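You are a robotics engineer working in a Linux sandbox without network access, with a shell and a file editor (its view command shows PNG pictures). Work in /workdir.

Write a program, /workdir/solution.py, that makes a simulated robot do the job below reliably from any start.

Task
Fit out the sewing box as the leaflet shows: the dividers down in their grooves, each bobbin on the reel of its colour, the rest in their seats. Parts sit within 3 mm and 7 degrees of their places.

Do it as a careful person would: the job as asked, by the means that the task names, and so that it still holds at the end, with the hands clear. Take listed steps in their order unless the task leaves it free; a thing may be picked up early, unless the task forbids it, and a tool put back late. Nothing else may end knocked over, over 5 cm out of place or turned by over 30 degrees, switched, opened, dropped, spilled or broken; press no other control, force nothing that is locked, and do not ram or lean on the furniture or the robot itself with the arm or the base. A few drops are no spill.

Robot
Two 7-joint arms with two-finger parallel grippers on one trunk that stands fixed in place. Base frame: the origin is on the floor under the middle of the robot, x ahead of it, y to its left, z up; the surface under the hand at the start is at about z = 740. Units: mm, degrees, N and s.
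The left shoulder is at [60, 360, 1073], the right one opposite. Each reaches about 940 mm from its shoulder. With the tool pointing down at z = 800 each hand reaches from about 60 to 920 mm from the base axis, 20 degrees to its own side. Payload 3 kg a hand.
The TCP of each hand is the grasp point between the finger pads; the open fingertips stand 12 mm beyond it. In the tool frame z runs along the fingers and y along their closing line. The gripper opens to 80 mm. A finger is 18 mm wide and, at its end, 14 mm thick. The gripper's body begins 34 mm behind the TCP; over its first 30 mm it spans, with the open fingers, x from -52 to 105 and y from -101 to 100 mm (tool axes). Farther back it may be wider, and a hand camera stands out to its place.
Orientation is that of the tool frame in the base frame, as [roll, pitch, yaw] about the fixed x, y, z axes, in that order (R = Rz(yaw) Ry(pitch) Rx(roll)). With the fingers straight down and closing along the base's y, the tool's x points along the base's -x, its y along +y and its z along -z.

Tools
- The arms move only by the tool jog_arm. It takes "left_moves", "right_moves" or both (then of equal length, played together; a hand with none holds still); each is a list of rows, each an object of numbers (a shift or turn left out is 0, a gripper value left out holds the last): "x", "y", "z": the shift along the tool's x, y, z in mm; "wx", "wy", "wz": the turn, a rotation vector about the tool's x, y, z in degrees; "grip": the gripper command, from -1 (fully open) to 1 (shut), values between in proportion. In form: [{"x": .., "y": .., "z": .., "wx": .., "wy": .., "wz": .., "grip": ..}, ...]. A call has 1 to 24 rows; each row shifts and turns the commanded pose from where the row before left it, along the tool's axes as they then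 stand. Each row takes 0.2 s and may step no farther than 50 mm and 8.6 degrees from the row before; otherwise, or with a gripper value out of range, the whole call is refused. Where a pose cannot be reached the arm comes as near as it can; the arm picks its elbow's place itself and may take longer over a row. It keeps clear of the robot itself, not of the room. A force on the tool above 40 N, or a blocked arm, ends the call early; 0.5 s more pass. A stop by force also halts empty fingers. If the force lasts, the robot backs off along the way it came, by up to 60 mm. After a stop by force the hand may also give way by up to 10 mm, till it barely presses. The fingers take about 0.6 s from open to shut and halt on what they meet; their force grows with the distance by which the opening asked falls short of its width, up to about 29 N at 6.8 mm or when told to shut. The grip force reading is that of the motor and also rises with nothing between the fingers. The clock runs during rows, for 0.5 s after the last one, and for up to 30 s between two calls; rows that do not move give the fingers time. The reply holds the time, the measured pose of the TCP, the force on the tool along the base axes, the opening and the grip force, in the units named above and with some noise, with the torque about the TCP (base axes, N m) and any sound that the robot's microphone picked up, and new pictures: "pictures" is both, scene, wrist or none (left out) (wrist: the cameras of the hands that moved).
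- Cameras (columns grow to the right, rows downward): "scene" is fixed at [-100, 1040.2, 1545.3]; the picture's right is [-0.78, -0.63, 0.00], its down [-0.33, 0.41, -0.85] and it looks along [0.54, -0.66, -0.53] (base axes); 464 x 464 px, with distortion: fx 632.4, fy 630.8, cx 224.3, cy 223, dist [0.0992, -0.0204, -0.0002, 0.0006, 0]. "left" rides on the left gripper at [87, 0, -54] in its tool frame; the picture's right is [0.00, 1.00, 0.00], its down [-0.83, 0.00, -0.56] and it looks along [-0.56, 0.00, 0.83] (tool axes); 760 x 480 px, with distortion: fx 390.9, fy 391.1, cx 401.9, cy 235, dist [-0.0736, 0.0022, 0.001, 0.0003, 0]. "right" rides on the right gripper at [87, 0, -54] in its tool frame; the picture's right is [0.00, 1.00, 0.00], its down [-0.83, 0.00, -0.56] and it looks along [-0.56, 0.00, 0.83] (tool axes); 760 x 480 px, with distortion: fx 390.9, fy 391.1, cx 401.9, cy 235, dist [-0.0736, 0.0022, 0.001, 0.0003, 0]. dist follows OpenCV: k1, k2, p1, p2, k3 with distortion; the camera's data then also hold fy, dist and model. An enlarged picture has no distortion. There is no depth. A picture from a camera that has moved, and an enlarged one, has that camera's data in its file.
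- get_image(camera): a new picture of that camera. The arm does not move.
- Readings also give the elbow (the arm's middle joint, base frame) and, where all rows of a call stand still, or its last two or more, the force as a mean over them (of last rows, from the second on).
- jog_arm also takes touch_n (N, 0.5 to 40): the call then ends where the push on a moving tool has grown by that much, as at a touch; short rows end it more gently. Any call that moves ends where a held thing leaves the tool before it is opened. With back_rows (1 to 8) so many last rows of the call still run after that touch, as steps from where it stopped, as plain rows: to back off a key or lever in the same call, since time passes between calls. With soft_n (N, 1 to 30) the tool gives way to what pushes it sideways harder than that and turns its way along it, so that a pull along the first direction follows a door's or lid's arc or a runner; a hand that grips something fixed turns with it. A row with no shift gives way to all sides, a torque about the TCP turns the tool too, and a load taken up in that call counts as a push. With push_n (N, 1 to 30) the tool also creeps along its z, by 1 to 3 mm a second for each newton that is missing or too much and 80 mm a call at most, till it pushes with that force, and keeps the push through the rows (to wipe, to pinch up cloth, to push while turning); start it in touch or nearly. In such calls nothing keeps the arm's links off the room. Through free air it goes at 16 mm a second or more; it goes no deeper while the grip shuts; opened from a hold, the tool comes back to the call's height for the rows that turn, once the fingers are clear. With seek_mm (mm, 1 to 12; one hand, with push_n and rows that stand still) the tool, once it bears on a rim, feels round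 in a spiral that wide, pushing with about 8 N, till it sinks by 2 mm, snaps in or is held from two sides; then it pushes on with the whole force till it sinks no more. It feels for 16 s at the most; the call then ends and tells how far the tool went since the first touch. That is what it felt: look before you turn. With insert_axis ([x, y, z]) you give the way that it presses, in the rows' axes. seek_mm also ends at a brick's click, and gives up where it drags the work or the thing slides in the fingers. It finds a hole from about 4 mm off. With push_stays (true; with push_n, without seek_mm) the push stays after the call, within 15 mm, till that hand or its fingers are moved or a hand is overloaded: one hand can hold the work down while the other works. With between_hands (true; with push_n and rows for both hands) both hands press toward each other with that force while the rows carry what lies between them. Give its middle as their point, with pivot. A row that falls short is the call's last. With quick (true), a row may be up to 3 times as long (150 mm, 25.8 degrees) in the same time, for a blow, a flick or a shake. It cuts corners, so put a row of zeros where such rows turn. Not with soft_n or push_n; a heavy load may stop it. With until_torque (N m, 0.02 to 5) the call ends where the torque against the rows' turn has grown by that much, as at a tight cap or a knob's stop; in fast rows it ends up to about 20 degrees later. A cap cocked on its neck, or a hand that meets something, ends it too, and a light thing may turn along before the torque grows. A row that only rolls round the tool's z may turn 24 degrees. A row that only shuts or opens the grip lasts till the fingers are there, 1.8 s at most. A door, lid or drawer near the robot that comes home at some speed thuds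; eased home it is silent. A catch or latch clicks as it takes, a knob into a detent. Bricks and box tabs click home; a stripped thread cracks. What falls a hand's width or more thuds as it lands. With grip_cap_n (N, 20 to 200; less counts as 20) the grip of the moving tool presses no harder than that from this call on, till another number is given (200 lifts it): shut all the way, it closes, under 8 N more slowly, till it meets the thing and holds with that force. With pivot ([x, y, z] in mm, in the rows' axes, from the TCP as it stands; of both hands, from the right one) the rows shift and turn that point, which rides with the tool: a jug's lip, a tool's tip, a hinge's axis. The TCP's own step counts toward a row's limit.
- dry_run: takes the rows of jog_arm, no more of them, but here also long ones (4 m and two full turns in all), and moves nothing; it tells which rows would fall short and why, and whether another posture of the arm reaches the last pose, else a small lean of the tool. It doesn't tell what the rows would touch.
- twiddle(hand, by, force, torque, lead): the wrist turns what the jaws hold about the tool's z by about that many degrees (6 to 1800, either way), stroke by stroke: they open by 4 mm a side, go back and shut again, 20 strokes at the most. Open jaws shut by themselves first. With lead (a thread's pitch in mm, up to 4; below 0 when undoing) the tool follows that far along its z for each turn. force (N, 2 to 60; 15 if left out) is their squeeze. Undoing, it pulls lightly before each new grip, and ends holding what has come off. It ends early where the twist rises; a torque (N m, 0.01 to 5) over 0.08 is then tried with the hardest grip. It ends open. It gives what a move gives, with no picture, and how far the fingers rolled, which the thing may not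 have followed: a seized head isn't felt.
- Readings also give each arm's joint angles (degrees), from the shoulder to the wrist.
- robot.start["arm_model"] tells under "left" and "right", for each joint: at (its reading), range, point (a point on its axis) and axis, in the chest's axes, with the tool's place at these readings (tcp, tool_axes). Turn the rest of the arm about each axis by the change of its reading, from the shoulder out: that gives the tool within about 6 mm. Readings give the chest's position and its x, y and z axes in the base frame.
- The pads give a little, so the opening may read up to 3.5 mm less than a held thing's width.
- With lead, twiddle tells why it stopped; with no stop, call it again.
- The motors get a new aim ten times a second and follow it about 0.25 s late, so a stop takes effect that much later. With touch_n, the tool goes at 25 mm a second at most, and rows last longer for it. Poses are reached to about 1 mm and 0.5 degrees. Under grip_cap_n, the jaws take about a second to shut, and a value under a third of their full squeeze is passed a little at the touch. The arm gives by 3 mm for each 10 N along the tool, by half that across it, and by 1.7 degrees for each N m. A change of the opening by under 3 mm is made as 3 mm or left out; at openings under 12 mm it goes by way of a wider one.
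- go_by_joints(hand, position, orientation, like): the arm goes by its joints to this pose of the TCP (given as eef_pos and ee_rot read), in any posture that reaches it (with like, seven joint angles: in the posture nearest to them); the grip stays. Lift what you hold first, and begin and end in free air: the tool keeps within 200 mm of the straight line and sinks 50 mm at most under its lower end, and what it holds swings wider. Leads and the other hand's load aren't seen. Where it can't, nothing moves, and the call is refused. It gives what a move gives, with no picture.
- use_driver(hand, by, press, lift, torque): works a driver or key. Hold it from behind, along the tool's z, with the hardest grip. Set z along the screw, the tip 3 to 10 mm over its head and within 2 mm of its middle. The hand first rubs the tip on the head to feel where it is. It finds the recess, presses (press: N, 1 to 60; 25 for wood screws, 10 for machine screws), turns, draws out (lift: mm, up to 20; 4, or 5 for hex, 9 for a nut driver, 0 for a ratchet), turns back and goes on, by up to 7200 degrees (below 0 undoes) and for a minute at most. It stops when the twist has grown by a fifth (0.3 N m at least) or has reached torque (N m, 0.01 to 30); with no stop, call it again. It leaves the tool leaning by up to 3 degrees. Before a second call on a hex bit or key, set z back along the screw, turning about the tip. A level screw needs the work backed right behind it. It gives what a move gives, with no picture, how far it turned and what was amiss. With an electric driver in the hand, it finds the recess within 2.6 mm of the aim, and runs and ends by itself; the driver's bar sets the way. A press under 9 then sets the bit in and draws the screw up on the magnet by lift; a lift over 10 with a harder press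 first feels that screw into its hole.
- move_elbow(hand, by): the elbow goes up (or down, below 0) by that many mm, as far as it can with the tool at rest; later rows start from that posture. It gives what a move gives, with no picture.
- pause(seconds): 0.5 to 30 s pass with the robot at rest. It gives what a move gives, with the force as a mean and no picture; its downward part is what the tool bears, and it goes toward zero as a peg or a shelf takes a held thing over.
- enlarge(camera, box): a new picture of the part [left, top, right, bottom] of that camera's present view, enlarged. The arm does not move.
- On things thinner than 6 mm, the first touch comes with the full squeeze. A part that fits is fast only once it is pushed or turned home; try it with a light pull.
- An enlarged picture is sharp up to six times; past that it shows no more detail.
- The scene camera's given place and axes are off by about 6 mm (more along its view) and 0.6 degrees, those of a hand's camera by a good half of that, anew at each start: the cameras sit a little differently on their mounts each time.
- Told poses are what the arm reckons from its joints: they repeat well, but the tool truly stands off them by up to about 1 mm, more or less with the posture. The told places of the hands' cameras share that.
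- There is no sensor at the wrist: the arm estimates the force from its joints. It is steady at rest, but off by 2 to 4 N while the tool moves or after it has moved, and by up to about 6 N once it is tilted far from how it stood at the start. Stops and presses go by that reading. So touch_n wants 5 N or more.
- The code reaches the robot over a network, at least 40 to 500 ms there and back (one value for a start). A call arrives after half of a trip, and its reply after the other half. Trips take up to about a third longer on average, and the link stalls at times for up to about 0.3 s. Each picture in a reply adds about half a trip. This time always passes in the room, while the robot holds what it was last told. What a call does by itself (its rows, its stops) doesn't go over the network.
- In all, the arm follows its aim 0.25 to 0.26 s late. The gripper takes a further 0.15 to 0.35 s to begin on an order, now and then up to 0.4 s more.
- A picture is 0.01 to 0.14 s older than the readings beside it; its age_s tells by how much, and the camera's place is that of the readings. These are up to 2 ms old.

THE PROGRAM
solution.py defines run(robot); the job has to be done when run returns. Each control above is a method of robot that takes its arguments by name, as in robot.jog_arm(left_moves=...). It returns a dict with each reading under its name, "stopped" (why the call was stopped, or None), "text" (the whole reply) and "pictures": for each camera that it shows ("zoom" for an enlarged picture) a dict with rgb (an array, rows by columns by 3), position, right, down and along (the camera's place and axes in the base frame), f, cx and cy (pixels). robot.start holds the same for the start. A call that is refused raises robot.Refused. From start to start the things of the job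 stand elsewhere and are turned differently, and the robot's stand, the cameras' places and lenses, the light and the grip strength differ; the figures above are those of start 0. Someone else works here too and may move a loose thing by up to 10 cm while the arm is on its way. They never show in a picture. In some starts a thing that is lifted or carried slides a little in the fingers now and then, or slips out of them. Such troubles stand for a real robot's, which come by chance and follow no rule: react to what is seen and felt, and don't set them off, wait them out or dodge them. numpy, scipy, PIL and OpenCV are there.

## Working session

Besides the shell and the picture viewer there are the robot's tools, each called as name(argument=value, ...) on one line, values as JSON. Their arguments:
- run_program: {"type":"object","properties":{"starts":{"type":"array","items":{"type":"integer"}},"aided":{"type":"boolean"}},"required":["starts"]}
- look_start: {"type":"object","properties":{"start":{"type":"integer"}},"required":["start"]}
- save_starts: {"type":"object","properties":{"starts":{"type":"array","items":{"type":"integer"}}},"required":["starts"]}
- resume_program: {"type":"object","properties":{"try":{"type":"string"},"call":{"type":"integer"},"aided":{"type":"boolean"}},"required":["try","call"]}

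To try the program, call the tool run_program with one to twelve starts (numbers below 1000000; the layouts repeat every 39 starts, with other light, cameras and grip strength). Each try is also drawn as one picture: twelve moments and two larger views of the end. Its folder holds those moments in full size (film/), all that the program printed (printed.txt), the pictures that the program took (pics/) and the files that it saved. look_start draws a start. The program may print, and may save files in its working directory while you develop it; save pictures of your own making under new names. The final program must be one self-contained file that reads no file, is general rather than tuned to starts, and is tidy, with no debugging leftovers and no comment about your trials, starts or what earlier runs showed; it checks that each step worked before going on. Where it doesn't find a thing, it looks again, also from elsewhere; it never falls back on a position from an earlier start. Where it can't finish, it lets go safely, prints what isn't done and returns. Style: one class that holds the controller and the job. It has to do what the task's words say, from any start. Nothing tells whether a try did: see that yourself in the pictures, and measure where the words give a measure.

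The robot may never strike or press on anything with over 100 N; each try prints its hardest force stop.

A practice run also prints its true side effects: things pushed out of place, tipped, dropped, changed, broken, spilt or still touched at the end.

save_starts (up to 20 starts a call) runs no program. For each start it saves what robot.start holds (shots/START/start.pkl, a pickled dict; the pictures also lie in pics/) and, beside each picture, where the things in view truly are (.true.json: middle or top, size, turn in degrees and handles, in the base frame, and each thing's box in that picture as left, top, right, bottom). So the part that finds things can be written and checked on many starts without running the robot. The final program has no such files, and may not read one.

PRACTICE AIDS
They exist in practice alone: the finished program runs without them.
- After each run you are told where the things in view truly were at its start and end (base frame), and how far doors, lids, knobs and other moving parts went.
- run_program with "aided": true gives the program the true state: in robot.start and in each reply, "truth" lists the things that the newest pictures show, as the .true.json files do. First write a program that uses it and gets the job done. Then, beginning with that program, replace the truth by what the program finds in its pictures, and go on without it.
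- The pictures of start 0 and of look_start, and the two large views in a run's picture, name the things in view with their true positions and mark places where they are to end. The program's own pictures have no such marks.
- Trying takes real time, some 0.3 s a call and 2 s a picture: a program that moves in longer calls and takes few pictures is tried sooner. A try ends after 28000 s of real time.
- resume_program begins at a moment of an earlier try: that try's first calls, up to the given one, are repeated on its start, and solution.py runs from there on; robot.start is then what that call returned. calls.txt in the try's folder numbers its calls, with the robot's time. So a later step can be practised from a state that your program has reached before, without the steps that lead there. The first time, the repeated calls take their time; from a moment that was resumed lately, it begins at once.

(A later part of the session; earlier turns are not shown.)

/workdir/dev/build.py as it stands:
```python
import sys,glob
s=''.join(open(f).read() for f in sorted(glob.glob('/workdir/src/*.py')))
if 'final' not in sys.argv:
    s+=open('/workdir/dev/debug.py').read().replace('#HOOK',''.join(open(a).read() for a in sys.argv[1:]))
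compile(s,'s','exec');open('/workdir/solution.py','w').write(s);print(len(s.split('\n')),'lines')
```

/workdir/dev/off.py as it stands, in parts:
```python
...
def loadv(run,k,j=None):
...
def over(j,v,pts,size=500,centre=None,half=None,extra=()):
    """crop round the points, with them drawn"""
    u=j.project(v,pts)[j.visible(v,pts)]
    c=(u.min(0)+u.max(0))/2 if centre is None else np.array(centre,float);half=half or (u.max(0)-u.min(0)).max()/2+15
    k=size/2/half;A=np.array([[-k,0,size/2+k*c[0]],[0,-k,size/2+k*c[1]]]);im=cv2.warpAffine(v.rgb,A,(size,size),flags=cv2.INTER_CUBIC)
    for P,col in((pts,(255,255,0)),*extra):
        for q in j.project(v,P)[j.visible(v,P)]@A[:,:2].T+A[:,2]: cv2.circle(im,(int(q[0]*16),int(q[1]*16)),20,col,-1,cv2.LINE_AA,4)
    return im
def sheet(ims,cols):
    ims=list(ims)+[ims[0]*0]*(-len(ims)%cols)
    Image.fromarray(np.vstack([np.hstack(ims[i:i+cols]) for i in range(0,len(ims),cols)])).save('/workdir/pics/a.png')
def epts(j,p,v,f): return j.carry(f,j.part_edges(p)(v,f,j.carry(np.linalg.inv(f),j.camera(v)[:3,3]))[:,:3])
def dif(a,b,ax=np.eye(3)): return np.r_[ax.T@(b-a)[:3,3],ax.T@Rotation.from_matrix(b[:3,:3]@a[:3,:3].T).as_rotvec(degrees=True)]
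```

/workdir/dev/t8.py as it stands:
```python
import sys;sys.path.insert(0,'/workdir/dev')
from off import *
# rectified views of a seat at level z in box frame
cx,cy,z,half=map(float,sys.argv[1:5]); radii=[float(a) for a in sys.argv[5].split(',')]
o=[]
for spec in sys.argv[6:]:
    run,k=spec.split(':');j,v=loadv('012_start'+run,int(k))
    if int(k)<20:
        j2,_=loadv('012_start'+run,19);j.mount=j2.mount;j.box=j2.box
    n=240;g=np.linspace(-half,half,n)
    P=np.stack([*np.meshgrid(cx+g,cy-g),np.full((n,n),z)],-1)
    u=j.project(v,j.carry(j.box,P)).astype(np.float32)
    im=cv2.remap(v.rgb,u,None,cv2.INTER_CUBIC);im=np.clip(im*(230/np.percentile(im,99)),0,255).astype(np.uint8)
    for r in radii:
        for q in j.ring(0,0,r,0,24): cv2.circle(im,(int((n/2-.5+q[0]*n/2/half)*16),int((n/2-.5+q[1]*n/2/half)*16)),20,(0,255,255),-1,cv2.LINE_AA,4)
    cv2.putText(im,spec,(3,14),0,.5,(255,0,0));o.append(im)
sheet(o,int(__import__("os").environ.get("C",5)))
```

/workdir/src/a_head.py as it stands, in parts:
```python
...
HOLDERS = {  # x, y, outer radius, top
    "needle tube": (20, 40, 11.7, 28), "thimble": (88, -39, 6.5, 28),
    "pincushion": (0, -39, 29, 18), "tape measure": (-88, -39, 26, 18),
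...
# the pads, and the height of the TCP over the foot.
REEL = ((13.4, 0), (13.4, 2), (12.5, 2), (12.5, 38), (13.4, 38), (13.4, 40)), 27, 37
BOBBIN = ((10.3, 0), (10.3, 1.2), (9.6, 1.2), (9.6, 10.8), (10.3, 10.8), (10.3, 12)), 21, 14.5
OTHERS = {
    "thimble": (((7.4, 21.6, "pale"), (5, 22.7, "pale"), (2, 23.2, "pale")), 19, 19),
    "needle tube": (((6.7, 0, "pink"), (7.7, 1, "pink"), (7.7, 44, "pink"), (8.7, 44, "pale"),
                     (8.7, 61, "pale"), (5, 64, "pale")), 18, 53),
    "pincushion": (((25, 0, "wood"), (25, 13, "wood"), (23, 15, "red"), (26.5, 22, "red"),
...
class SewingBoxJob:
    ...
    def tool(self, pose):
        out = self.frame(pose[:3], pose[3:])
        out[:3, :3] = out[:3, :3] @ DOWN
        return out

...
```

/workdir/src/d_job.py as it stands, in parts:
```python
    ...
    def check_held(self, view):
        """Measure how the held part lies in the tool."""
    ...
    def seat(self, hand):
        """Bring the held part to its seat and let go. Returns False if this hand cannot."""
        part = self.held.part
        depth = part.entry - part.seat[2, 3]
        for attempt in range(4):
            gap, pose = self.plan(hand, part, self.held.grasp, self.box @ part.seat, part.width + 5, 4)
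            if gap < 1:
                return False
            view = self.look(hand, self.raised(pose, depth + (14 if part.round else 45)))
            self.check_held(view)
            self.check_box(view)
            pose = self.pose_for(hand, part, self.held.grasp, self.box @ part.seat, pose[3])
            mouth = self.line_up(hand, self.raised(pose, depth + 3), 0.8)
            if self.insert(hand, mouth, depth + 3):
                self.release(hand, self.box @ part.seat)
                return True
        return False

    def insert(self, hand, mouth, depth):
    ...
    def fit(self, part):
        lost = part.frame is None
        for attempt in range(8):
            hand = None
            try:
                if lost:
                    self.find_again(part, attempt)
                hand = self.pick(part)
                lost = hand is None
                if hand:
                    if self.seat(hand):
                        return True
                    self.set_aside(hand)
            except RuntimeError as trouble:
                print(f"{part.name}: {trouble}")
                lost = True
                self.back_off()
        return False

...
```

View /workdir/pics/a.png

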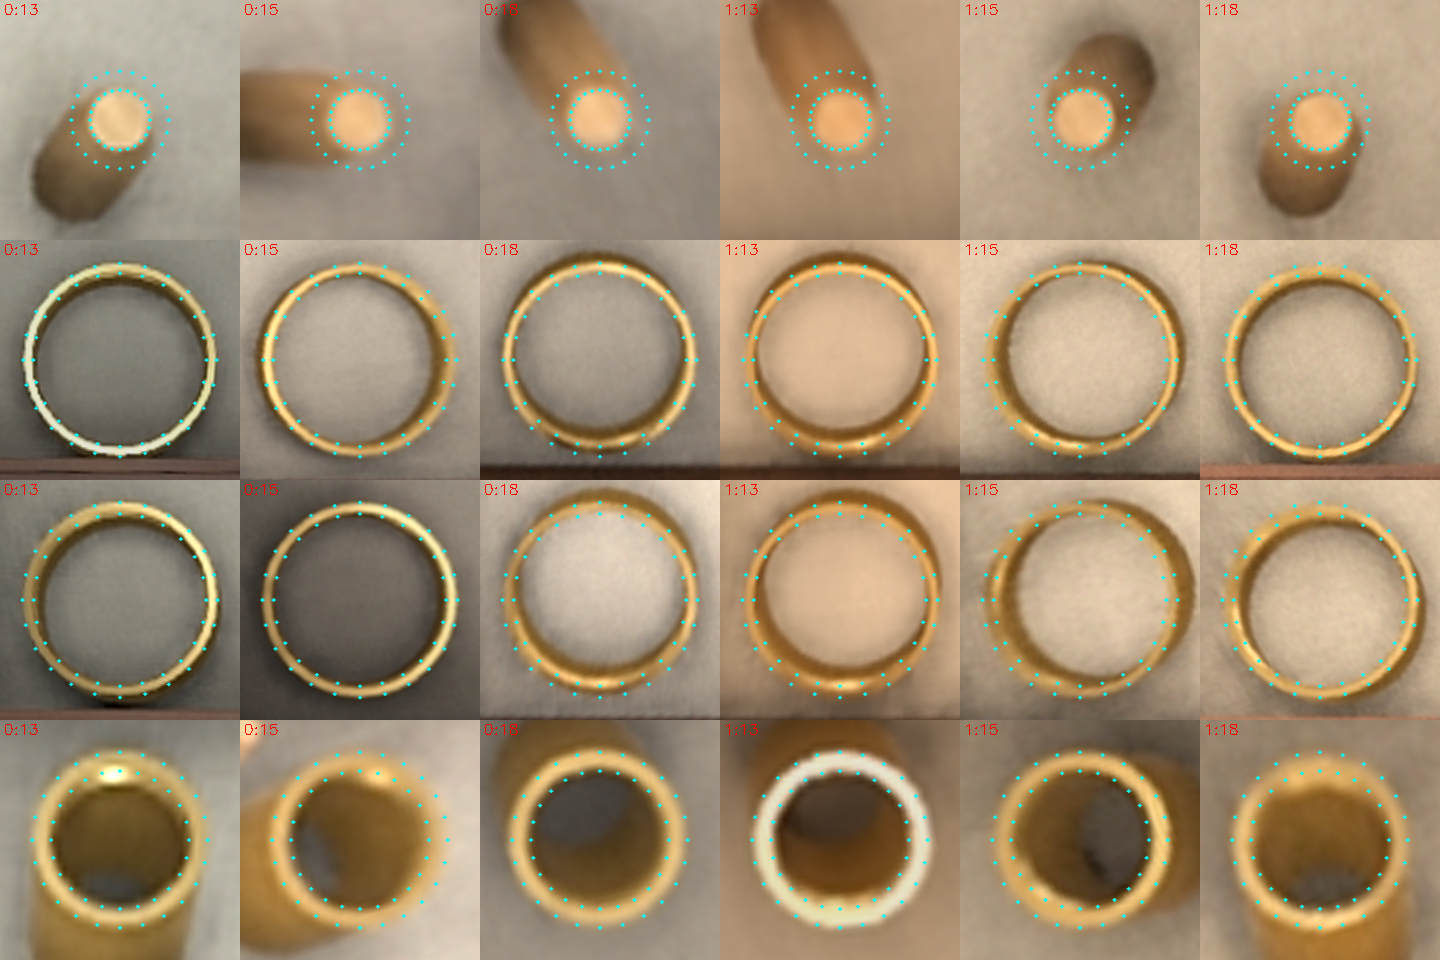

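```bash
cd /workdir && sed -i 's/"needle tube": (20, 40, 11.7, 28)/"needle tube": (21, 40, 11.5, 28)/' src/a_head.py && grep -E "=====|check_held" runs/012_start0/log.txt | paste - - | cut -c1-120; cat > dev/t9.py <<'E'
import sys;sys.path.insert(0,'/workdir/dev')
from off import *
o=[]
for spec in sys.argv[2:]:
    run,k=spec.split(':');j,v=loadv(run,int(k))
    g=j.held.grasp.copy();j.check_held(v);p=j.held.part;f=v.tool@j.held.grasp
    print(spec,p.name,dif(g,j.held.grasp))
    o.append(over(j,v,epts(j,p,v,f),500))
sheet(o,int(sys.argv[1]))
E
ls runs/012_start0/v*.pkl | sed 's/.*v0*//;s/.pkl//' | tr '\n' ' '
```

```text
===== long divider 18	      align check_held [ 0.44 -0.07  0.   -0.   -0.    0.04] 0.94
===== first short divider 32	      align check_held [ 0.09  0.09  0.    0.   -0.    0.05] 0.79
===== second short divider 44	      align check_held [ 0.1  -0.02  0.    0.   -0.    0.24] 0.81
===== red reel 57	      align check_held [-0.04  0.03  0.28  0.03 -0.17 -0.  ] 0.91
===== yellow reel 67	      align check_held [ 0.17 -0.    0.05 -0.05 -0.03  0.  ] 0.84
===== green reel 77	      align check_held [-0.26 -0.03  0.15  0.01 -0.15  0.  ] 0.83
===== blue reel 87	      align check_held [-0.01 -0.    0.31 -0.03 -0.16  0.  ] 0.94
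===== purple reel 97	      align check_held [ 0.01 -0.09 -0.01 -0.04 -0.02 -0.  ] 0.98
===== red bobbin 108	      align check_held [-0.34 -0.01  0.63 -0.    0.09 -0.  ] 0.92
===== yellow bobbin 118	      align check_held [-0.38 -0.09  0.45 -0.03  0.2  -0.  ] 0.91
===== green bobbin 129	      align check_held [-0.3   0.    0.57  0.03  0.27 -0.  ] 0.97
===== blue bobbin 142	      align check_held [-0.24  0.03  0.76 -0.01  0.32 -0.  ] 0.94
===== purple bobbin 152	      align check_held [-0.71 -0.07  0.92 -0.    0.39  0.  ] 1.0
===== thimble 163	      align check_held [ 0.05  0.16 -1.05  0.05 -0.85 -0.  ] 0.4
===== needle tube 174	      align check_held [-0.61 -0.19  0.31  0.06 -0.34 -0.  ] 0.69
===== pincushion 185	      align check_held [-0.18  0.18  0.05  0.08  0.21  0.  ] 0.65
===== tape measure 195	      align check_held [-0.31  0.06  0.09  0.01 -0.05 -0.  ] 0.98
      align check_held [ 0.18  0.08  0.03 -0.05 -0.17 -0.  ] 0.86	
2 3 4 5 7 8 9 10 11 12 13 15 16 18 19 24 33 38 45 50 58 63 68 73 78 83 88 93 99 104 109 114 120 125 130 135 143 148 153 158 165 170 176 181 186 191 196 201 205 210 
```

```bash
cd /workdir && python3 dev/t9.py 3 012_start0:63 012_start0:114 012_start0:170 012_start0:181 012_start0:191 012_start0:201
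```

```text
012_start0:63 red reel [-0.04  0.03  0.28  0.03 -0.17  0.  ]
012_start0:114 red bobbin [-0.34 -0.01  0.63 -0.    0.09 -0.  ]
012_start0:170 thimble [ 0.05  0.16 -1.05  0.05 -0.85 -0.  ]
012_start0:181 needle tube [-0.61 -0.19  0.31  0.06 -0.34 -0.  ]
012_start0:191 pincushion [-0.18  0.18  0.05  0.08  0.21  0.  ]
012_start0:201 tape measure [-0.31  0.06  0.09  0.01 -0.05 -0.  ]
```

View /workdir/pics/a.png

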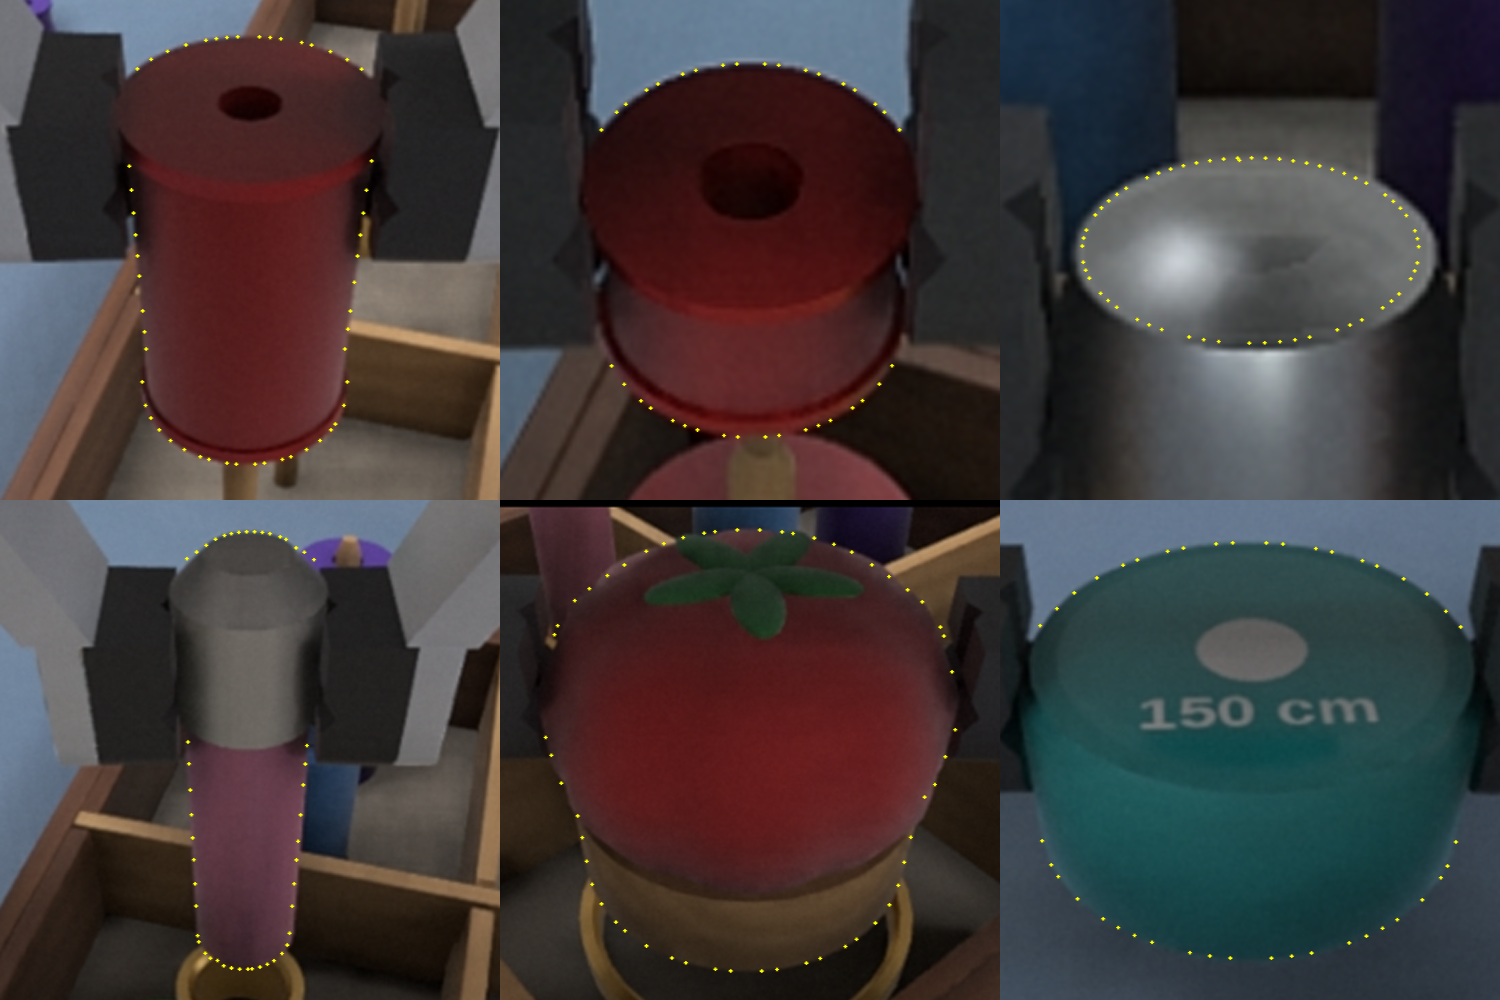

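```bash
cd /workdir && grep -E "=====|n1  p" runs/012_start0/log.txt | sed 's/.* w/w/' | paste - - - | cut -c1-80 | tail -8; python3 - <<'E'
import re
p='src/a_head.py';s=open(p).read()
s=s.replace("REEL = ((13.4, 0), (13.4, 2), (12.5, 2), (12.5, 38), (13.4, 38), (13.4, 40)), 27, 37","REEL = ((13.5, 0), (13.5, 2), (12.5, 2), (12.5, 38), (13.5, 38), (13.5, 40)), 27, 37")
s=s.replace("BOBBIN = ((10.3, 0), (10.3, 1.2), (9.6, 1.2), (9.6, 10.8), (10.3, 10.8), (10.3, 12)), 21, 14.5","BOBBIN = ((10.3, 0), (10.3, 1.2), (9.6, 1.2), (9.6, 10.2), (10.3, 10.2), (10.3, 11.4)), 21, 14.5")
s=s.replace('((7.4, 21.6, "pale"), (5, 22.7, "pale"), (2, 23.2, "pale"))','((8, 21.6, "pale"), (5, 22.7, "pale"), (2, 23.2, "pale"))')
s=s.replace('((6.7, 0, "pink"), (7.7, 1, "pink"), (7.7, 44, "pink"), (8.7, 44, "pale"),\n                     (8.7, 61, "pale"), (5, 64, "pale"))','((7, 0, "pink"), (8, 1, "pink"), (8, 44, "pink"), (8.7, 44, "pale"),\n                     (8.7, 60.5, "pale"), (4.5, 64, "pale"))')
open(p,'w').write(s)
p='src/d_job.py';s=open(p).read()
s=s.replace("for attempt in range(8):","for attempt in range(4):")
open(p,'w').write(s)
E
python3 dev/t9.py 3 012_start0:63 012_start0:114 012_start0:125 012_start1:127 012_start1:137 012_start0:170 012_start1:169 012_start0:181 012_start1:179; python3 dev/build.py
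```

```text
===== green bobbin 129	w19.1  	w26.4  
===== blue bobbin 142	w19.5  	w26.7  
===== purple bobbin 152	w19.8  	w26.7  
===== thimble 163	w18.8  	w25.7  
===== needle tube 174	w16.8  	w23.8  
===== pincushion 185	w52.8  	w59.7  
===== tape measure 195	w42.6  	w49.8  
w42.6  	w49.8  	
012_start0:63 red reel [-0.29  0.01  0.45  0.04 -0.18  0.  ]
012_start0:114 red bobbin [ 0.42 -0.02 -0.24  0.   -0.13 -0.  ]
012_start0:125 yellow bobbin [ 0.39 -0.09 -0.38 -0.02 -0.24 -0.  ]
012_start1:127 yellow bobbin [ 0.79  0.04 -0.46  0.   -0.28 -0.  ]
012_start1:137 green bobbin [ 0.74  0.05 -0.55  0.01 -0.34  0.  ]
012_start0:170 thimble [-0.51 -0.02 -0.45 -0.07 -0.16  0.  ]
012_start1:169 thimble [-0.15  0.44 -0.66  0.15 -0.21 -0.  ]
012_start0:181 needle tube [-1.01 -0.38  0.26  0.25 -0.29 -0.  ]
012_start1:179 needle tube [-1.02 -0.43 -0.16  0.35 -0.11  0.  ]
1028 lines
```

run_program(starts=[1,2,3,4,5,6], aided=true)

```text
start 1: the program ran to its end; ended at 504 s after 212 calls; force stops 0; side effects: none; picture: runs/013_start1/film.png
truly, at the start (base frame, mm): sewing box middle [481.0, 147.0, 774.0], turned 135.0 degrees; long divider middle [642.0, 419.0, 759.0], turned 17.0 degrees; short divider middle [653.0, 385.0, 759.0], turned 17.0 degrees; short divider middle [663.0, 350.0, 759.0], turned 17.0 degrees; red cotton reel middle [779.0, -217.0, 760.0], turned 47.0 degrees; red bobbin middle [732.0, 7.0, 746.0], turned 70.0 degrees; yellow cotton reel middle [591.0, -44.0, 760.0], turned 90.0 degrees; yellow bobbin middle [567.0, -100.0, 746.0], turned -61.0 degrees; green cotton reel middle [563.0, -277.0, 760.0], turned 117.0 degrees; green bobbin middle [347.0, -47.0, 746.0], turned 34.0 degrees; blue cotton reel middle [714.0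, 205.0, 760.0], turned -114.0 degrees; blue bobbin middle [691.0, -4.0, 746.0], turned 17.0 degrees; purple cotton reel middle [625.0, -184.0, 760.0], turned -22.0 degrees; purple bobbin middle [710.0, 79.0, 746.0], turned 58.0 degrees; needle tube middle [545.0, -53.0, 772.0], turned 46.0 degrees; round tape measure middle [485.0, -226.0, 750.0], turned -85.0 degrees
truly, at the end (base frame, mm): sewing box middle [481.0, 147.0, 774.0], turned 135.0 degrees; long divider middle [481.0, 147.0, 765.0], turned -45.0 degrees; short divider middle [513.0, 116.0, 765.0], turned 45.0 degrees; short divider middle [450.0, 179.0, 765.0], turned 45.0 degrees; red cotton reel middle [531.0, 42.0, 772.0], turned 7.0 degrees; red bobbin middle [530.0, 41.0, 798.0], turned 65.0 degrees; yellow cotton reel middle [502.0, 70.0, 772.0], turned 94.0 degrees; yellow bobbin middle [501.0, 70.0, 798.0], turned -66.0 degrees; green cotton reel middle [466.0, 105.0, 772.0], turned -138.0 degrees; green bobbin middle [468.0, 104.0, 798.0], turned 150.0 degrees; blue cotton reel middle [405.0, 166.0, 772.0], turned -133.0 degrees; blue bobbin middle [405.0, 166.0, 798.0], turned 17.0 degrees; purple cotton reel middle [376.0, 195.0, 772.0], turned -12.0 degrees; purple bobbin middle [376.0, 195.0, 798.0], turned 54.0 degrees; needle tube middle [438.0, 133.0, 784.0], turned 56.0 degrees; round tape measure middle [570.0, 112.0, 762.0], turned 150.0 degrees
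#18 survey [481.46 146.52 739.82   0.     0.   135.19] []
purple bobbin: the fingers did not get hold of it
#154 find_again
#212 end 503.6 cpu 24

start 2: the program ran to its end; ended at 142 s after 37 calls; force stops 0; side effects: none; picture: runs/013_start2/film.png
truly, at the start (base frame, mm): sewing box middle [633.0, 130.0, 774.0], turned -90.0 degrees; long divider middle [615.0, 448.0, 759.0], turned 16.0 degrees; short divider middle [625.0, 413.0, 759.0], turned 16.0 degrees; short divider middle [635.0, 379.0, 759.0], turned 16.0 degrees; red cotton reel middle [386.0, -160.0, 760.0], turned 78.0 degrees; red bobbin middle [786.0, -42.0, 746.0], turned -124.0 degrees; yellow cotton reel middle [842.0, -93.0, 760.0], turned 47.0 degrees; yellow bobbin middle [671.0, -314.0, 746.0], turned 83.0 degrees; green cotton reel middle [708.0, -81.0, 760.0], turned -68.0 degrees; green bobbin middle [785.0, -260.0, 746.0], turned 161.0 degrees; blue cotton reel middle [562.0, -220.0, 760.0], turned 102.0 degrees; blue bobbin middle [890.0, -165.0, 746.0], turned 167.0 degrees; purple cotton reel middle [666.0, -250.0, 760.0], turned -72.0 degrees; purple bobbin middle [769.0, 173.0, 746.0], turned -151.0 degrees; needle tube middle [651.0, -138.0, 772.0], turned -83.0 degrees; round tape measure middle [444.0, 78.0, 750.0], turned -26.0 degrees
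truly, at the end (base frame, mm): sewing box middle [633.0, 130.0, 774.0], turned -90.0 degrees; long divider middle [607.0, 182.0, 770.0], turned -80.0 degrees; short divider middle [625.0, 413.0, 759.0], turned 16.0 degrees; short divider middle [635.0, 379.0, 759.0], turned 16.0 degrees; red cotton reel middle [386.0, -160.0, 760.0], turned 78.0 degrees; red bobbin middle [786.0, -42.0, 746.0], turned -124.0 degrees; yellow bobbin middle [671.0, -314.0, 746.0], turned 83.0 degrees; green cotton reel middle [708.0, -81.0, 760.0], turned -68.0 degrees; green bobbin middle [785.0, -260.0, 746.0], turned 161.0 degrees; blue cotton reel middle [562.0, -220.0, 760.0], turned 102.0 degrees; blue bobbin middle [890.0, -165.0, 746.0], turned 167.0 degrees; purple cotton reel middle [666.0, -250.0, 760.0], turned -72.0 degrees; purple bobbin middle [769.0, 173.0, 746.0], turned -151.0 degrees; needle tube middle [651.0, -138.0, 772.0], turned -83.0 degrees; round tape measure middle [444.0, 78.0, 750.0], turned -26.0 degrees; tomato pincushion middle [547.0, -140.0, 762.0], turned -118.0 degrees
#18 survey [633.27 131.63 739.52   0.     0.   -89.43] []
#24   ! row 15 (left hand): the held thing left the tool; the commanded pose is now the measured one []
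long divider: it slipped out of the fingers
#26 find_again
#29 find_again
#32 find_again
#35 long divider False 71 s
not done: long divider
#37 end 142.2 cpu 22

start 3: the program ran to its end; ended at 488 s after 202 calls; force stops 0; side effects: none; picture: runs/013_start3/film.png
truly, at the start (base frame, mm): sewing box middle [452.0, 262.0, 774.0], turned 23.0 degrees; long divider middle [527.0, 519.0, 759.0], turned -6.0 degrees; short divider middle [523.0, 483.0, 759.0], turned -6.0 degrees; short divider middle [520.0, 448.0, 759.0], turned -6.0 degrees; red cotton reel middle [705.0, 44.0, 760.0], turned 142.0 degrees; red bobbin middle [451.0, -139.0, 746.0], turned -144.0 degrees; yellow cotton reel middle [703.0, 273.0, 760.0], turned -173.0 degrees; yellow bobbin middle [407.0, 52.0, 746.0], turned 129.0 degrees; green cotton reel middle [509.0, 46.0, 760.0], turned 49.0 degrees; green bobbin middle [500.0, -90.0, 746.0], turned -9.0 degrees; blue cotton reel middle [698.0, -111.0, 760.0], turned 144.0 degrees; blue bobbin middle [353.0, 2.0, 746.0], turned 122.0 degrees; purple cotton reel middle [613.0, 68.0, 760.0], turned -130.0 degrees; purple bobbin middle [731.0, 169.0, 746.0], turned 63.0 degrees; needle tube middle [744.0, -156.0, 772.0], turned 19.0 degrees; round tape measure middle [311.0, 81.0, 750.0], turned 153.0 degrees
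truly, at the end (base frame, mm): sewing box middle [452.0, 262.0, 774.0], turned 23.0 degrees; long divider middle [452.0, 262.0, 765.0], turned 23.0 degrees; short divider middle [411.0, 244.0, 765.0], turned -67.0 degrees; short divider middle [494.0, 279.0, 765.0], turned -67.0 degrees; red cotton reel middle [336.0, 256.0, 772.0], turned 30.0 degrees; red bobbin middle [337.0, 256.0, 798.0], turned -116.0 degrees; yellow cotton reel middle [375.0, 272.0, 772.0], turned -149.0 degrees; yellow bobbin middle [375.0, 272.0, 798.0], turned 153.0 degrees; green cotton reel middle [418.0, 291.0, 772.0], turned 83.0 degrees; green bobbin middle [418.0, 290.0, 798.0], turned 29.0 degrees; blue cotton reel middle [499.0, 325.0, 772.0], turned -53.0 degrees; blue bobbin middle [500.0, 325.0, 798.0], turned -86.0 degrees; purple cotton reel middle [538.0, 341.0, 772.0], turned -93.0 degrees; needle tube middle [456.0, 307.0, 784.0], turned 56.0 degrees; round tape measure middle [386.0, 192.0, 762.0], turned 46.0 degrees; tomato pincushion middle [467.0, 226.0, 774.0], turned 43.0 degrees
#18 survey [451.87 261.79 739.73   0.     0.    22.94] []
#104 find_again
#202 end 487.6 cpu 22

start 4: the program ran to its end; ended at 179 s after 64 calls; force stops 0; side effects: none; picture: runs/013_start4/film.png
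truly, at the start (base frame, mm): sewing box middle [647.0, 210.0, 774.0], turned 3.0 degrees; long divider middle [591.0, 439.0, 759.0], turned 16.0 degrees; short divider middle [600.0, 404.0, 759.0], turned 16.0 degrees; short divider middle [610.0, 370.0, 759.0], turned 16.0 degrees; red cotton reel middle [624.0, 71.0, 760.0], turned 63.0 degrees; red bobbin middle [715.0, 38.0, 746.0], turned 110.0 degrees; yellow cotton reel middle [808.0, -153.0, 760.0], turned 20.0 degrees; yellow bobbin middle [700.0, -47.0, 746.0], turned -36.0 degrees; green cotton reel middle [415.0, -115.0, 760.0], turned 44.0 degrees; green bobbin middle [747.0, -60.0, 746.0], turned -62.0 degrees; blue cotton reel middle [789.0, 10.0, 760.0], turned 28.0 degrees; blue bobbin middle [666.0, 0.0, 746.0], turned -51.0 degrees; purple cotton reel middle [773.0, 80.0, 760.0], turned 67.0 degrees; purple bobbin middle [651.0, -354.0, 746.0], turned 139.0 degrees; needle tube middle [673.0, -99.0, 772.0], turned 14.0 degrees; round tape measure middle [549.0, -152.0, 750.0], turned -129.0 degrees
truly, at the end (base frame, mm): sewing box middle [646.0, 210.0, 774.0], turned 3.0 degrees; long divider middle [713.0, 399.0, 752.0], turned 3.0 degrees; short divider middle [603.0, 409.0, 759.0], turned 8.0 degrees; short divider middle [609.0, 369.0, 759.0], turned 8.0 degrees; red cotton reel middle [624.0, 71.0, 760.0], turned 63.0 degrees; red bobbin middle [715.0, 38.0, 746.0], turned 110.0 degrees; yellow cotton reel middle [808.0, -153.0, 760.0], turned 20.0 degrees; yellow bobbin middle [700.0, -47.0, 746.0], turned -36.0 degrees; green cotton reel middle [415.0, -115.0, 760.0], turned 44.0 degrees; green bobbin middle [747.0, -60.0, 746.0], turned -62.0 degrees; blue cotton reel middle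 [789.0, 10.0, 760.0], turned 28.0 degrees; blue bobbin middle [666.0, 0.0, 746.0], turned -51.0 degrees; purple cotton reel middle [773.0, 80.0, 760.0], turned 67.0 degrees; purple bobbin middle [651.0, -354.0, 746.0], turned 139.0 degrees; needle tube middle [673.0, -99.0, 772.0], turned 14.0 degrees; round tape measure middle [549.0, -152.0, 750.0], turned -129.0 degrees
#18 survey [646.16 210.13 739.26   0.     0.     3.47] []
#34 insert failed
#43 insert failed
#47 insert failed
#52 insert failed
#52 set_aside
long divider: the left hand did not get through: out of reach
#56 find_again
long divider: no hand can get at it
#58 find_again
long divider: no hand can get at it
#60 find_again
long divider: no hand can get at it
#62 long divider False 113 s
not done: long divider
#64 end 179.0 cpu 23

start 5: the program ran to its end; ended at 401 s after 151 calls; force stops 0; side effects: none; picture: runs/013_start5/film.png
truly, at the start (base frame, mm): sewing box middle [504.0, 205.0, 774.0], turned -86.0 degrees; long divider middle [678.0, 480.0, 759.0], turned -13.0 degrees; short divider middle [670.0, 445.0, 759.0], turned -13.0 degrees; short divider middle [662.0, 410.0, 759.0], turned -13.0 degrees; red cotton reel middle [611.0, -71.0, 760.0], turned 34.0 degrees; red bobbin middle [584.0, -217.0, 746.0], turned -93.0 degrees; yellow cotton reel middle [795.0, -36.0, 760.0], turned -155.0 degrees; yellow bobbin middle [784.0, 254.0, 746.0], turned 43.0 degrees; green cotton reel middle [454.0, -9.0, 760.0], turned 54.0 degrees; green bobbin middle [646.0, -9.0, 746.0], turned 40.0 degrees; blue cotton reel middle [546.0, -8.0, 760.0], turned 123.0 degrees; blue bobbin middle [892.0, -96.0, 746.0], turned -158.0 degrees; purple cotton reel middle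 [819.0, 26.0, 760.0], turned 1.0 degrees; purple bobbin middle [790.0, -185.0, 746.0], turned 119.0 degrees; needle tube middle [704.0, -176.0, 772.0], turned 4.0 degrees; round tape measure middle [868.0, -204.0, 750.0], turned -17.0 degrees
truly, at the end (base frame, mm): sewing box middle [504.0, 205.0, 774.0], turned -86.0 degrees; long divider middle [504.0, 205.0, 765.0], turned -86.0 degrees; short divider middle [500.0, 250.0, 765.0], turned 4.0 degrees; short divider middle [507.0, 160.0, 765.0], turned 5.0 degrees; red cotton reel middle [535.0, 317.0, 772.0], turned 5.0 degrees; red bobbin middle [536.0, 317.0, 798.0], turned -48.0 degrees; yellow cotton reel middle [538.0, 276.0, 772.0], turned -40.0 degrees; yellow bobbin middle [539.0, 276.0, 798.0], turned 42.0 degrees; green cotton reel middle [542.0, 228.0, 772.0], turned 29.0 degrees; green bobbin middle [542.0, 228.0, 798.0], turned 55.0 degrees; blue cotton reel middle [549.0, 140.0, 772.0], turned 101.0 degrees; blue bobbin middle [892.0, -96.0, 746.0], turned -158.0 degrees; purple cotton reel middle [552.0, 99.0, 772.0], turned 110.0 degrees; purple bobbin middle [790.0, -185.0, 746.0], turned 119.0 degrees; needle tube middle [704.0, -176.0, 772.0], turned 4.0 degrees; round tape measure middle [868.0, -204.0, 750.0], turned -17.0 degrees
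#18 survey [503.43 205.35 739.74   0.     0.   -85.38] []
#86 find_again
blue bobbin: no hand can get at it
#142 find_again
blue bobbin: no hand can get at it
#145 find_again
blue bobbin: no hand can get at it
#147 find_again
blue bobbin: no hand can get at it
#149 blue bobbin False 26 s
not done: blue bobbin
#151 end 400.5 cpu 21

start 6: the program ran to its end; ended at 282 s after 99 calls; force stops 0; side effects: none; picture: runs/013_start6/film.png
truly, at the start (base frame, mm): sewing box middle [683.0, 180.0, 774.0], turned -177.0 degrees; long divider middle [623.0, 438.0, 759.0], turned -23.0 degrees; short divider middle [609.0, 405.0, 759.0], turned -23.0 degrees; short divider middle [595.0, 372.0, 759.0], turned -23.0 degrees; red cotton reel middle [473.0, 110.0, 760.0], turned 59.0 degrees; red bobbin middle [808.0, -196.0, 746.0], turned -179.0 degrees; yellow cotton reel middle [863.0, 122.0, 760.0], turned -122.0 degrees; yellow bobbin middle [592.0, -83.0, 746.0], turned 50.0 degrees; green cotton reel middle [812.0, -279.0, 760.0], turned -161.0 degrees; green bobbin middle [642.0, -70.0, 746.0], turned 116.0 degrees; blue cotton reel middle [906.0, -163.0, 760.0], turned -55.0 degrees; blue bobbin middle [793.0, -72.0, 746.0], turned 167.0 degrees; purple cotton reel middle [491.0, -249.0, 760.0], turned -130.0 degrees; purple bobbin middle [737.0, -6.0, 746.0], turned 127.0 degrees; needle tube middle [736.0, -236.0, 772.0], turned 39.0 degrees; round tape measure middle [454.0, -183.0, 750.0], turned -111.0 degrees
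truly, at the end (base frame, mm): sewing box middle [683.0, 180.0, 774.0], turned -177.0 degrees; long divider middle [683.0, 179.0, 765.0], turned 3.0 degrees; short divider middle [728.0, 182.0, 765.0], turned -87.0 degrees; short divider middle [638.0, 177.0, 765.0], turned -86.0 degrees; red cotton reel middle [794.0, 146.0, 772.0], turned 77.0 degrees; red bobbin middle [808.0, -196.0, 746.0], turned -179.0 degrees; yellow cotton reel middle [885.0, -97.0, 753.0], turned -165.0 degrees; yellow bobbin middle [592.0, -83.0, 746.0], turned 50.0 degrees; green cotton reel middle [812.0, -279.0, 760.0], turned -161.0 degrees; green bobbin middle [642.0, -70.0, 746.0], turned 116.0 degrees; blue cotton reel middle [906.0, -163.0, 760.0], turned -55.0 degrees; blue bobbin middle [764.0, -72.0, 746.0], turned 127.0 degrees; purple cotton reel middle [491.0, -249.0, 760.0], turned -130.0 degrees; purple bobbin middle [737.0, -6.0, 746.0], turned 127.0 degrees; needle tube middle [736.0, -236.0, 772.0], turned 39.0 degrees; round tape measure middle [454.0, -183.0, 750.0], turned -111.0 degrees
#18 survey [ 682.98  179.26  740.01   -0.     -0.   -176.76] []
#27 insert failed
yellow reel: the left hand did not get through: out of reach
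#82 find_again
#83   !  ['heard: thud']
yellow reel: the fingers met something on the way down
#91 find_again
yellow reel: the right hand did not get through: out of reach
#94 find_again
yellow reel: the right hand did not get through: out of reach
#97 yellow reel False 63 s
not done: yellow reel
#99 end 282.3 cpu 19
```

```bash
cd /workdir && echo S2; sed -n '/===== long/,$p' runs/013_start2/log.txt | cut -c1-200 | head -14; echo S4; sed -n '/===== long/,$p' runs/013_start4/log.txt | cut -c1-170 | head -60
```

```text
S2
===== long divider 18
      plan long divider left [612.5 450.  772.   16.5   0.    0. ]
#19 t87.2 l n21  p[541.3, 428.8, 890.9] r[-179.8, 0.1, -163.6] F[0.4, 0.8, 0.4] T[-0.15, 0.1, -0.02] w60.0  
      align pinpoint [ 0.82 -1.09  0.    0.    0.    0.44] 0.99
#20 t89.1 l n4  p[613.3, 449.6, 816.9] r[180.0, 0.3, -163.2] F[1.3, 0.9, -0.3] T[0.05, 0.32, -0.08] w18.2  
#21 t92.0 l n10 {'touch_n': 8} p[613.7, 449.2, 771.7] r[180.0, 0.3, -163.2] F[1.8, 0.4, 1.3] T[-0.02, 0.29, -0.24] w18.2  
#22 t93.5 l n1  p[613.7, 449.2, 771.8] r[180.0, 0.3, -163.2] F[1.7, 0.5, 1.4] T[-0.03, 0.29, -0.22] w3.2  
#23 t95.2 l n3  p[613.8, 448.8, 816.7] r[-179.9, -0.2, -162.7] F[2.1, 0.2, -2.2] T[0.01, 0.2, -0.1] w3.2  
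#24 t98.9 l n18  p[633.2, 134.9, 849.5] r[180.0, 0.2, 91.7] F[0.9, -0.6, 1.7] T[0.1, 0.19, -0.04] w0.0 row 15 (left hand): the held thing left the tool; the commanded pose is now the measured one 
      ! row 15 (left hand): the held thing left the tool; the commanded pose is now the measured one []
#25 t100.6 l n1  p[633.1, 135.0, 849.4] r[179.9, 0.3, 91.7] F[0.0, 0.0, 1.5] T[0.09, 0.23, -0.05] w8.0  
#26 t102.3 l n4  p[633.2, 134.2, 919.9] r[179.9, 0.3, 91.8] F[-0.3, -0.2, -0.6] T[0.05, 0.06, -0.12] w8.0  
    find_again
#27 t107.1 l n16  p[568.2, 456.9, 999.7] r[179.8, -14.7, 164.1] F[-0.2, 0.5, -1.1] T[0.03, -0.09, -0.04] w80.0  
S4
===== long divider 18
      plan long divider left [585.  437.5 772.   15.    0.    0. ]
#19 t82.8 l n20  p[513.1, 418.3, 891.7] r[179.9, -0.2, -165.2] F[2.2, 1.4, 0.0] T[-0.23, 0.22, 0.19] w59.9  
      align pinpoint [4.03 0.27 0.   0.   0.   0.51] 0.97
      plan long divider left [588.83 438.81 772.    15.51   0.     0.  ]
#20 t83.9 l n2  p[517.2, 419.3, 891.7] r[179.9, -0.2, -164.7] F[0.7, 1.3, 2.1] T[-0.25, 0.03, 0.1] w59.9  
      align pinpoint [-0.03 -0.18  0.    0.    0.   -0.02] 0.97
#21 t86.0 l n4  p[588.6, 438.8, 817.2] r[-179.8, 0.0, -164.2] F[2.3, 1.6, -0.5] T[-0.18, 0.38, -0.1] w18.1  
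#22 t88.8 l n11 {'touch_n': 8} p[588.7, 438.5, 772.3] r[-179.8, 0.0, -164.2] F[0.9, 1.1, -0.9] T[-0.1, 0.19, 0.13] w18.1  
#23 t90.1 l n1  p[588.7, 438.6, 772.4] r[-179.8, 0.0, -164.7] F[0.7, 1.6, -0.6] T[-0.06, 0.14, 0.21] w3.0  
#24 t91.1 l n2  p[588.6, 438.6, 816.9] r[-179.8, 0.0, -164.7] F[-0.1, 1.0, -0.5] T[-0.12, -0.02, 0.12] w3.0  
#25 t94.0 l n11  p[646.1, 210.3, 848.2] r[-179.9, 0.1, -177.0] F[0.4, 1.9, 2.1] T[-0.29, 0.18, -0.01] w3.0  
      align check_held [ 1.65  0.26  0.   -0.   -0.    0.01] 0.47
      align check_box [-0.22  0.52  0.    0.    0.    0.01] 0.91
#26 t95.1 l n2  p[646.9, 211.1, 806.1] r[-179.8, 0.1, -176.5] F[2.1, -0.1, 1.4] T[-0.02, 0.27, 0.05] w3.0  
#27 t96.5 l n4  p[647.6, 211.1, 806.9] r[-179.8, 0.0, -176.5] F[1.1, 1.2, 0.1] T[-0.18, 0.04, 0.08] w3.0  
#28 t98.0 l n4  p[647.8, 210.3, 806.7] r[-179.8, 0.0, -176.5] F[1.1, 0.7, 0.4] T[0.02, 0.3, -0.06] w3.0  
#29 t99.4 l n4  p[647.4, 210.3, 807.0] r[-179.8, 0.0, -177.0] F[1.6, 2.3, -1.2] T[-0.35, 0.25, 0.05] w3.0  
#30 t100.8 l n4  p[647.3, 210.4, 806.6] r[-179.8, 0.0, -177.0] F[1.8, 2.8, -0.8] T[-0.31, 0.25, 0.02] w3.0  
#31 t102.3 l n4  p[647.1, 210.3, 806.2] r[-179.8, 0.0, -176.5] F[2.2, 0.9, -0.2] T[-0.08, 0.29, 0.13] w3.0  
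#32 t103.7 l n4  p[646.8, 210.4, 806.2] r[-179.8, 0.0, -176.5] F[2.3, 1.7, -0.3] T[-0.19, 0.27, -0.03] w3.0  
#33 t108.5 l n21  p[646.4, 210.7, 800.1] r[-179.8, 0.4, -176.6] F[-1.8, 0.7, 3.1] T[-0.07, -0.16, -0.14] w3.0  
#34 t110.6 l n11 {'touch_n': 8} p[648.2, 210.7, 792.9] r[-179.7, 0.4, -176.5] F[1.5, 1.7, 1.7] T[-0.38, 0.2, 0.09] w3.0 row 7 (left hand): touch 
      insert False from [-0.66 -0.13 28.53 -0.   -0.    0.2 ] to [ 0.94  0.03 15.22 -0.1  -0.4   0.2 ]
    insert failed
#35 t112.0 l n3  p[646.8, 210.4, 848.6] r[180.0, -0.4, -176.9] F[2.2, 0.0, -0.5] T[0.12, 0.24, 0.1] w3.0  
      align check_held [-0.09  0.17  0.    0.   -0.   -0.26] 0.21
      align check_box [ 0.32 -0.26  0.    0.    0.   -0.02] 0.86
#36 t113.2 l n2  p[648.3, 210.5, 806.9] r[180.0, -0.4, -176.9] F[3.8, 1.2, 3.4] T[-0.05, 0.13, 0.08] w3.0  
#37 t114.6 l n4  p[647.1, 209.6, 806.3] r[180.0, -0.4, -176.9] F[1.1, -1.5, -0.4] T[0.06, 0.2, 0.03] w3.0  
#38 t116.0 l n4  p[647.9, 209.7, 807.0] r[-179.8, -0.5, -177.3] F[2.7, 0.3, 4.4] T[0.04, 0.34, 0.13] w3.0  
#39 t117.5 l n4  p[646.6, 209.8, 806.7] r[-179.8, -0.1, -177.1] F[0.1, -0.1, 0.7] T[-0.07, 0.01, 0.26] w3.0  
#40 t118.9 l n4  p[647.1, 209.7, 806.2] r[-179.8, -0.1, -177.2] F[2.3, 0.2, 0.6] T[-0.11, 0.24, 0.16] w3.0  
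#41 t120.3 l n4  p[647.8, 210.2, 806.2] r[-179.8, -0.2, -177.1] F[1.4, 0.6, 0.3] T[-0.2, 0.22, 0.26] w3.0  
#42 t125.2 l n21  p[647.9, 210.0, 800.8] r[-179.8, 0.4, -177.2] F[1.6, 2.4, 2.8] T[-0.19, -0.26, 0.1] w3.0  
#43 t126.9 l n11 {'touch_n': 8} p[647.3, 209.9, 792.8] r[-179.9, 0.2, -177.1] F[-1.2, 0.1, 0.2] T[0.0, -0.01, 0.04] w3.0 row 6 (left hand): touch 
      insert False from [ 0.02  0.07 28.53  0.    0.2  -0.12] to [-0.31 -0.15 15.13  0.1  -0.2  -0.12]
    insert failed
#44 t128.2 l n3  p[648.3, 211.0, 848.9] r[-179.6, -0.2, -177.1] F[-1.0, 0.7, 0.0] T[-0.17, -0.24, 0.08] w3.0  
      align check_held [ 0.   -0.29  0.    0.   -0.    0.04] 0.49
      align check_box [0.12 0.2  0.   0.   0.   0.  ] 0.94
#45 t129.3 l n2  p[647.7, 210.9, 806.2] r[-179.6, -0.1, -177.1] F[-2.4, 1.0, -1.1] T[0.05, -0.29, 0.1] w3.0  
#46 t134.2 l n21  p[647.7, 210.7, 798.9] r[-179.6, -0.2, -177.1] F[1.5, 2.2, -1.4] T[-0.3, 0.07, 0.12] w3.0  
#47 t136.1 l n11 {'touch_n': 8} p[648.7, 210.8, 792.6] r[-179.6, 0.1, -177.0] F[0.8, 1.2, -0.3] T[-0.14, 0.34, 0.12] w3.0 row 7 (left hand): touch 
      insert False from [-0.13  0.2  28.53 -0.2   0.1  -0.16] to [ 0.95  0.04 14.93 -0.2  -0.1  -0.06]
    insert failed
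#48 t137.4 l n3  p[647.0, 210.0, 848.2] r[-180.0, -0.2, -176.8] F[2.1, 1.6, -2.2] T[-0.25, 0.21, 0.07] w3.0  
      align check_held [-0.01 -0.08  0.   -0.   -0.    0.07] 0.47
      align check_box [-0.52 -0.25  0.    0.    0.   -0.04] 0.95
#49 t138.5 l n2  p[646.8, 210.8, 806.2] r[-180.0, -0.2, -176.7] F[1.6, 1.1, -0.1] T[-0.21, 0.11, -0.05] w3.0  
#50 t140.0 l n4  p[646.9, 210.4, 806.3] r[-180.0, -0.2, -176.8] F[1.1, 1.1, -1.6] T[-0.03, 0.16, -0.01] w3.0  
#51 t144.8 l n21  p[647.1, 210.0, 799.5] r[-180.0, -0.2, -176.8] F[2.2, 3.0, -1.4] T[-0.39, 0.31, 0.03] w3.0  
#52 t146.7 l n11 {'touch_n': 8} p[647.4, 210.0, 792.6] r[-180.0, 0.2, -176.8] F[0.0, 2.2, 2.3] T[-0.21, 0.22, 0.03] w3.0 row 6 (left hand): touch 
      insert False from [-0.46  0.07 28.63  0.2   0.2   0.1 ] to [ 0.2  -0.36 14.92  0.2  -0.2   0.1 ]
    insert failed
    set_aside
#53 t149.8 l n12  p[742.3, 382.5, 795.8] r[-180.0, -0.2, 179.5] F[-2.5, 4.5, 9.1] T[-0.05, 0.2, -0.02] w3.0  
#54 t150.9 l n2  p[742.3, 381.9, 795.2] r[-179.8, 0.1, 179.7] F[-1.6, 7.0, 13.9] T[0.05, 0.64, -0.07] w3.0  
#55 t152.0 l n2  p[742.0, 380.9, 794.8] r[-179.9, 0.3, 179.7] F[-5.7, 7.8, 22.4] T[0.07, 0.44, 0.0] w3.0  
#56 t153.5 l n4  p[739.9, 376.2, 852.3] r[-179.3, -0.1, 179.8] F[1.8, 1.0, -1.4] T[-0.07, 0.18, -0.02] w3.0  
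```

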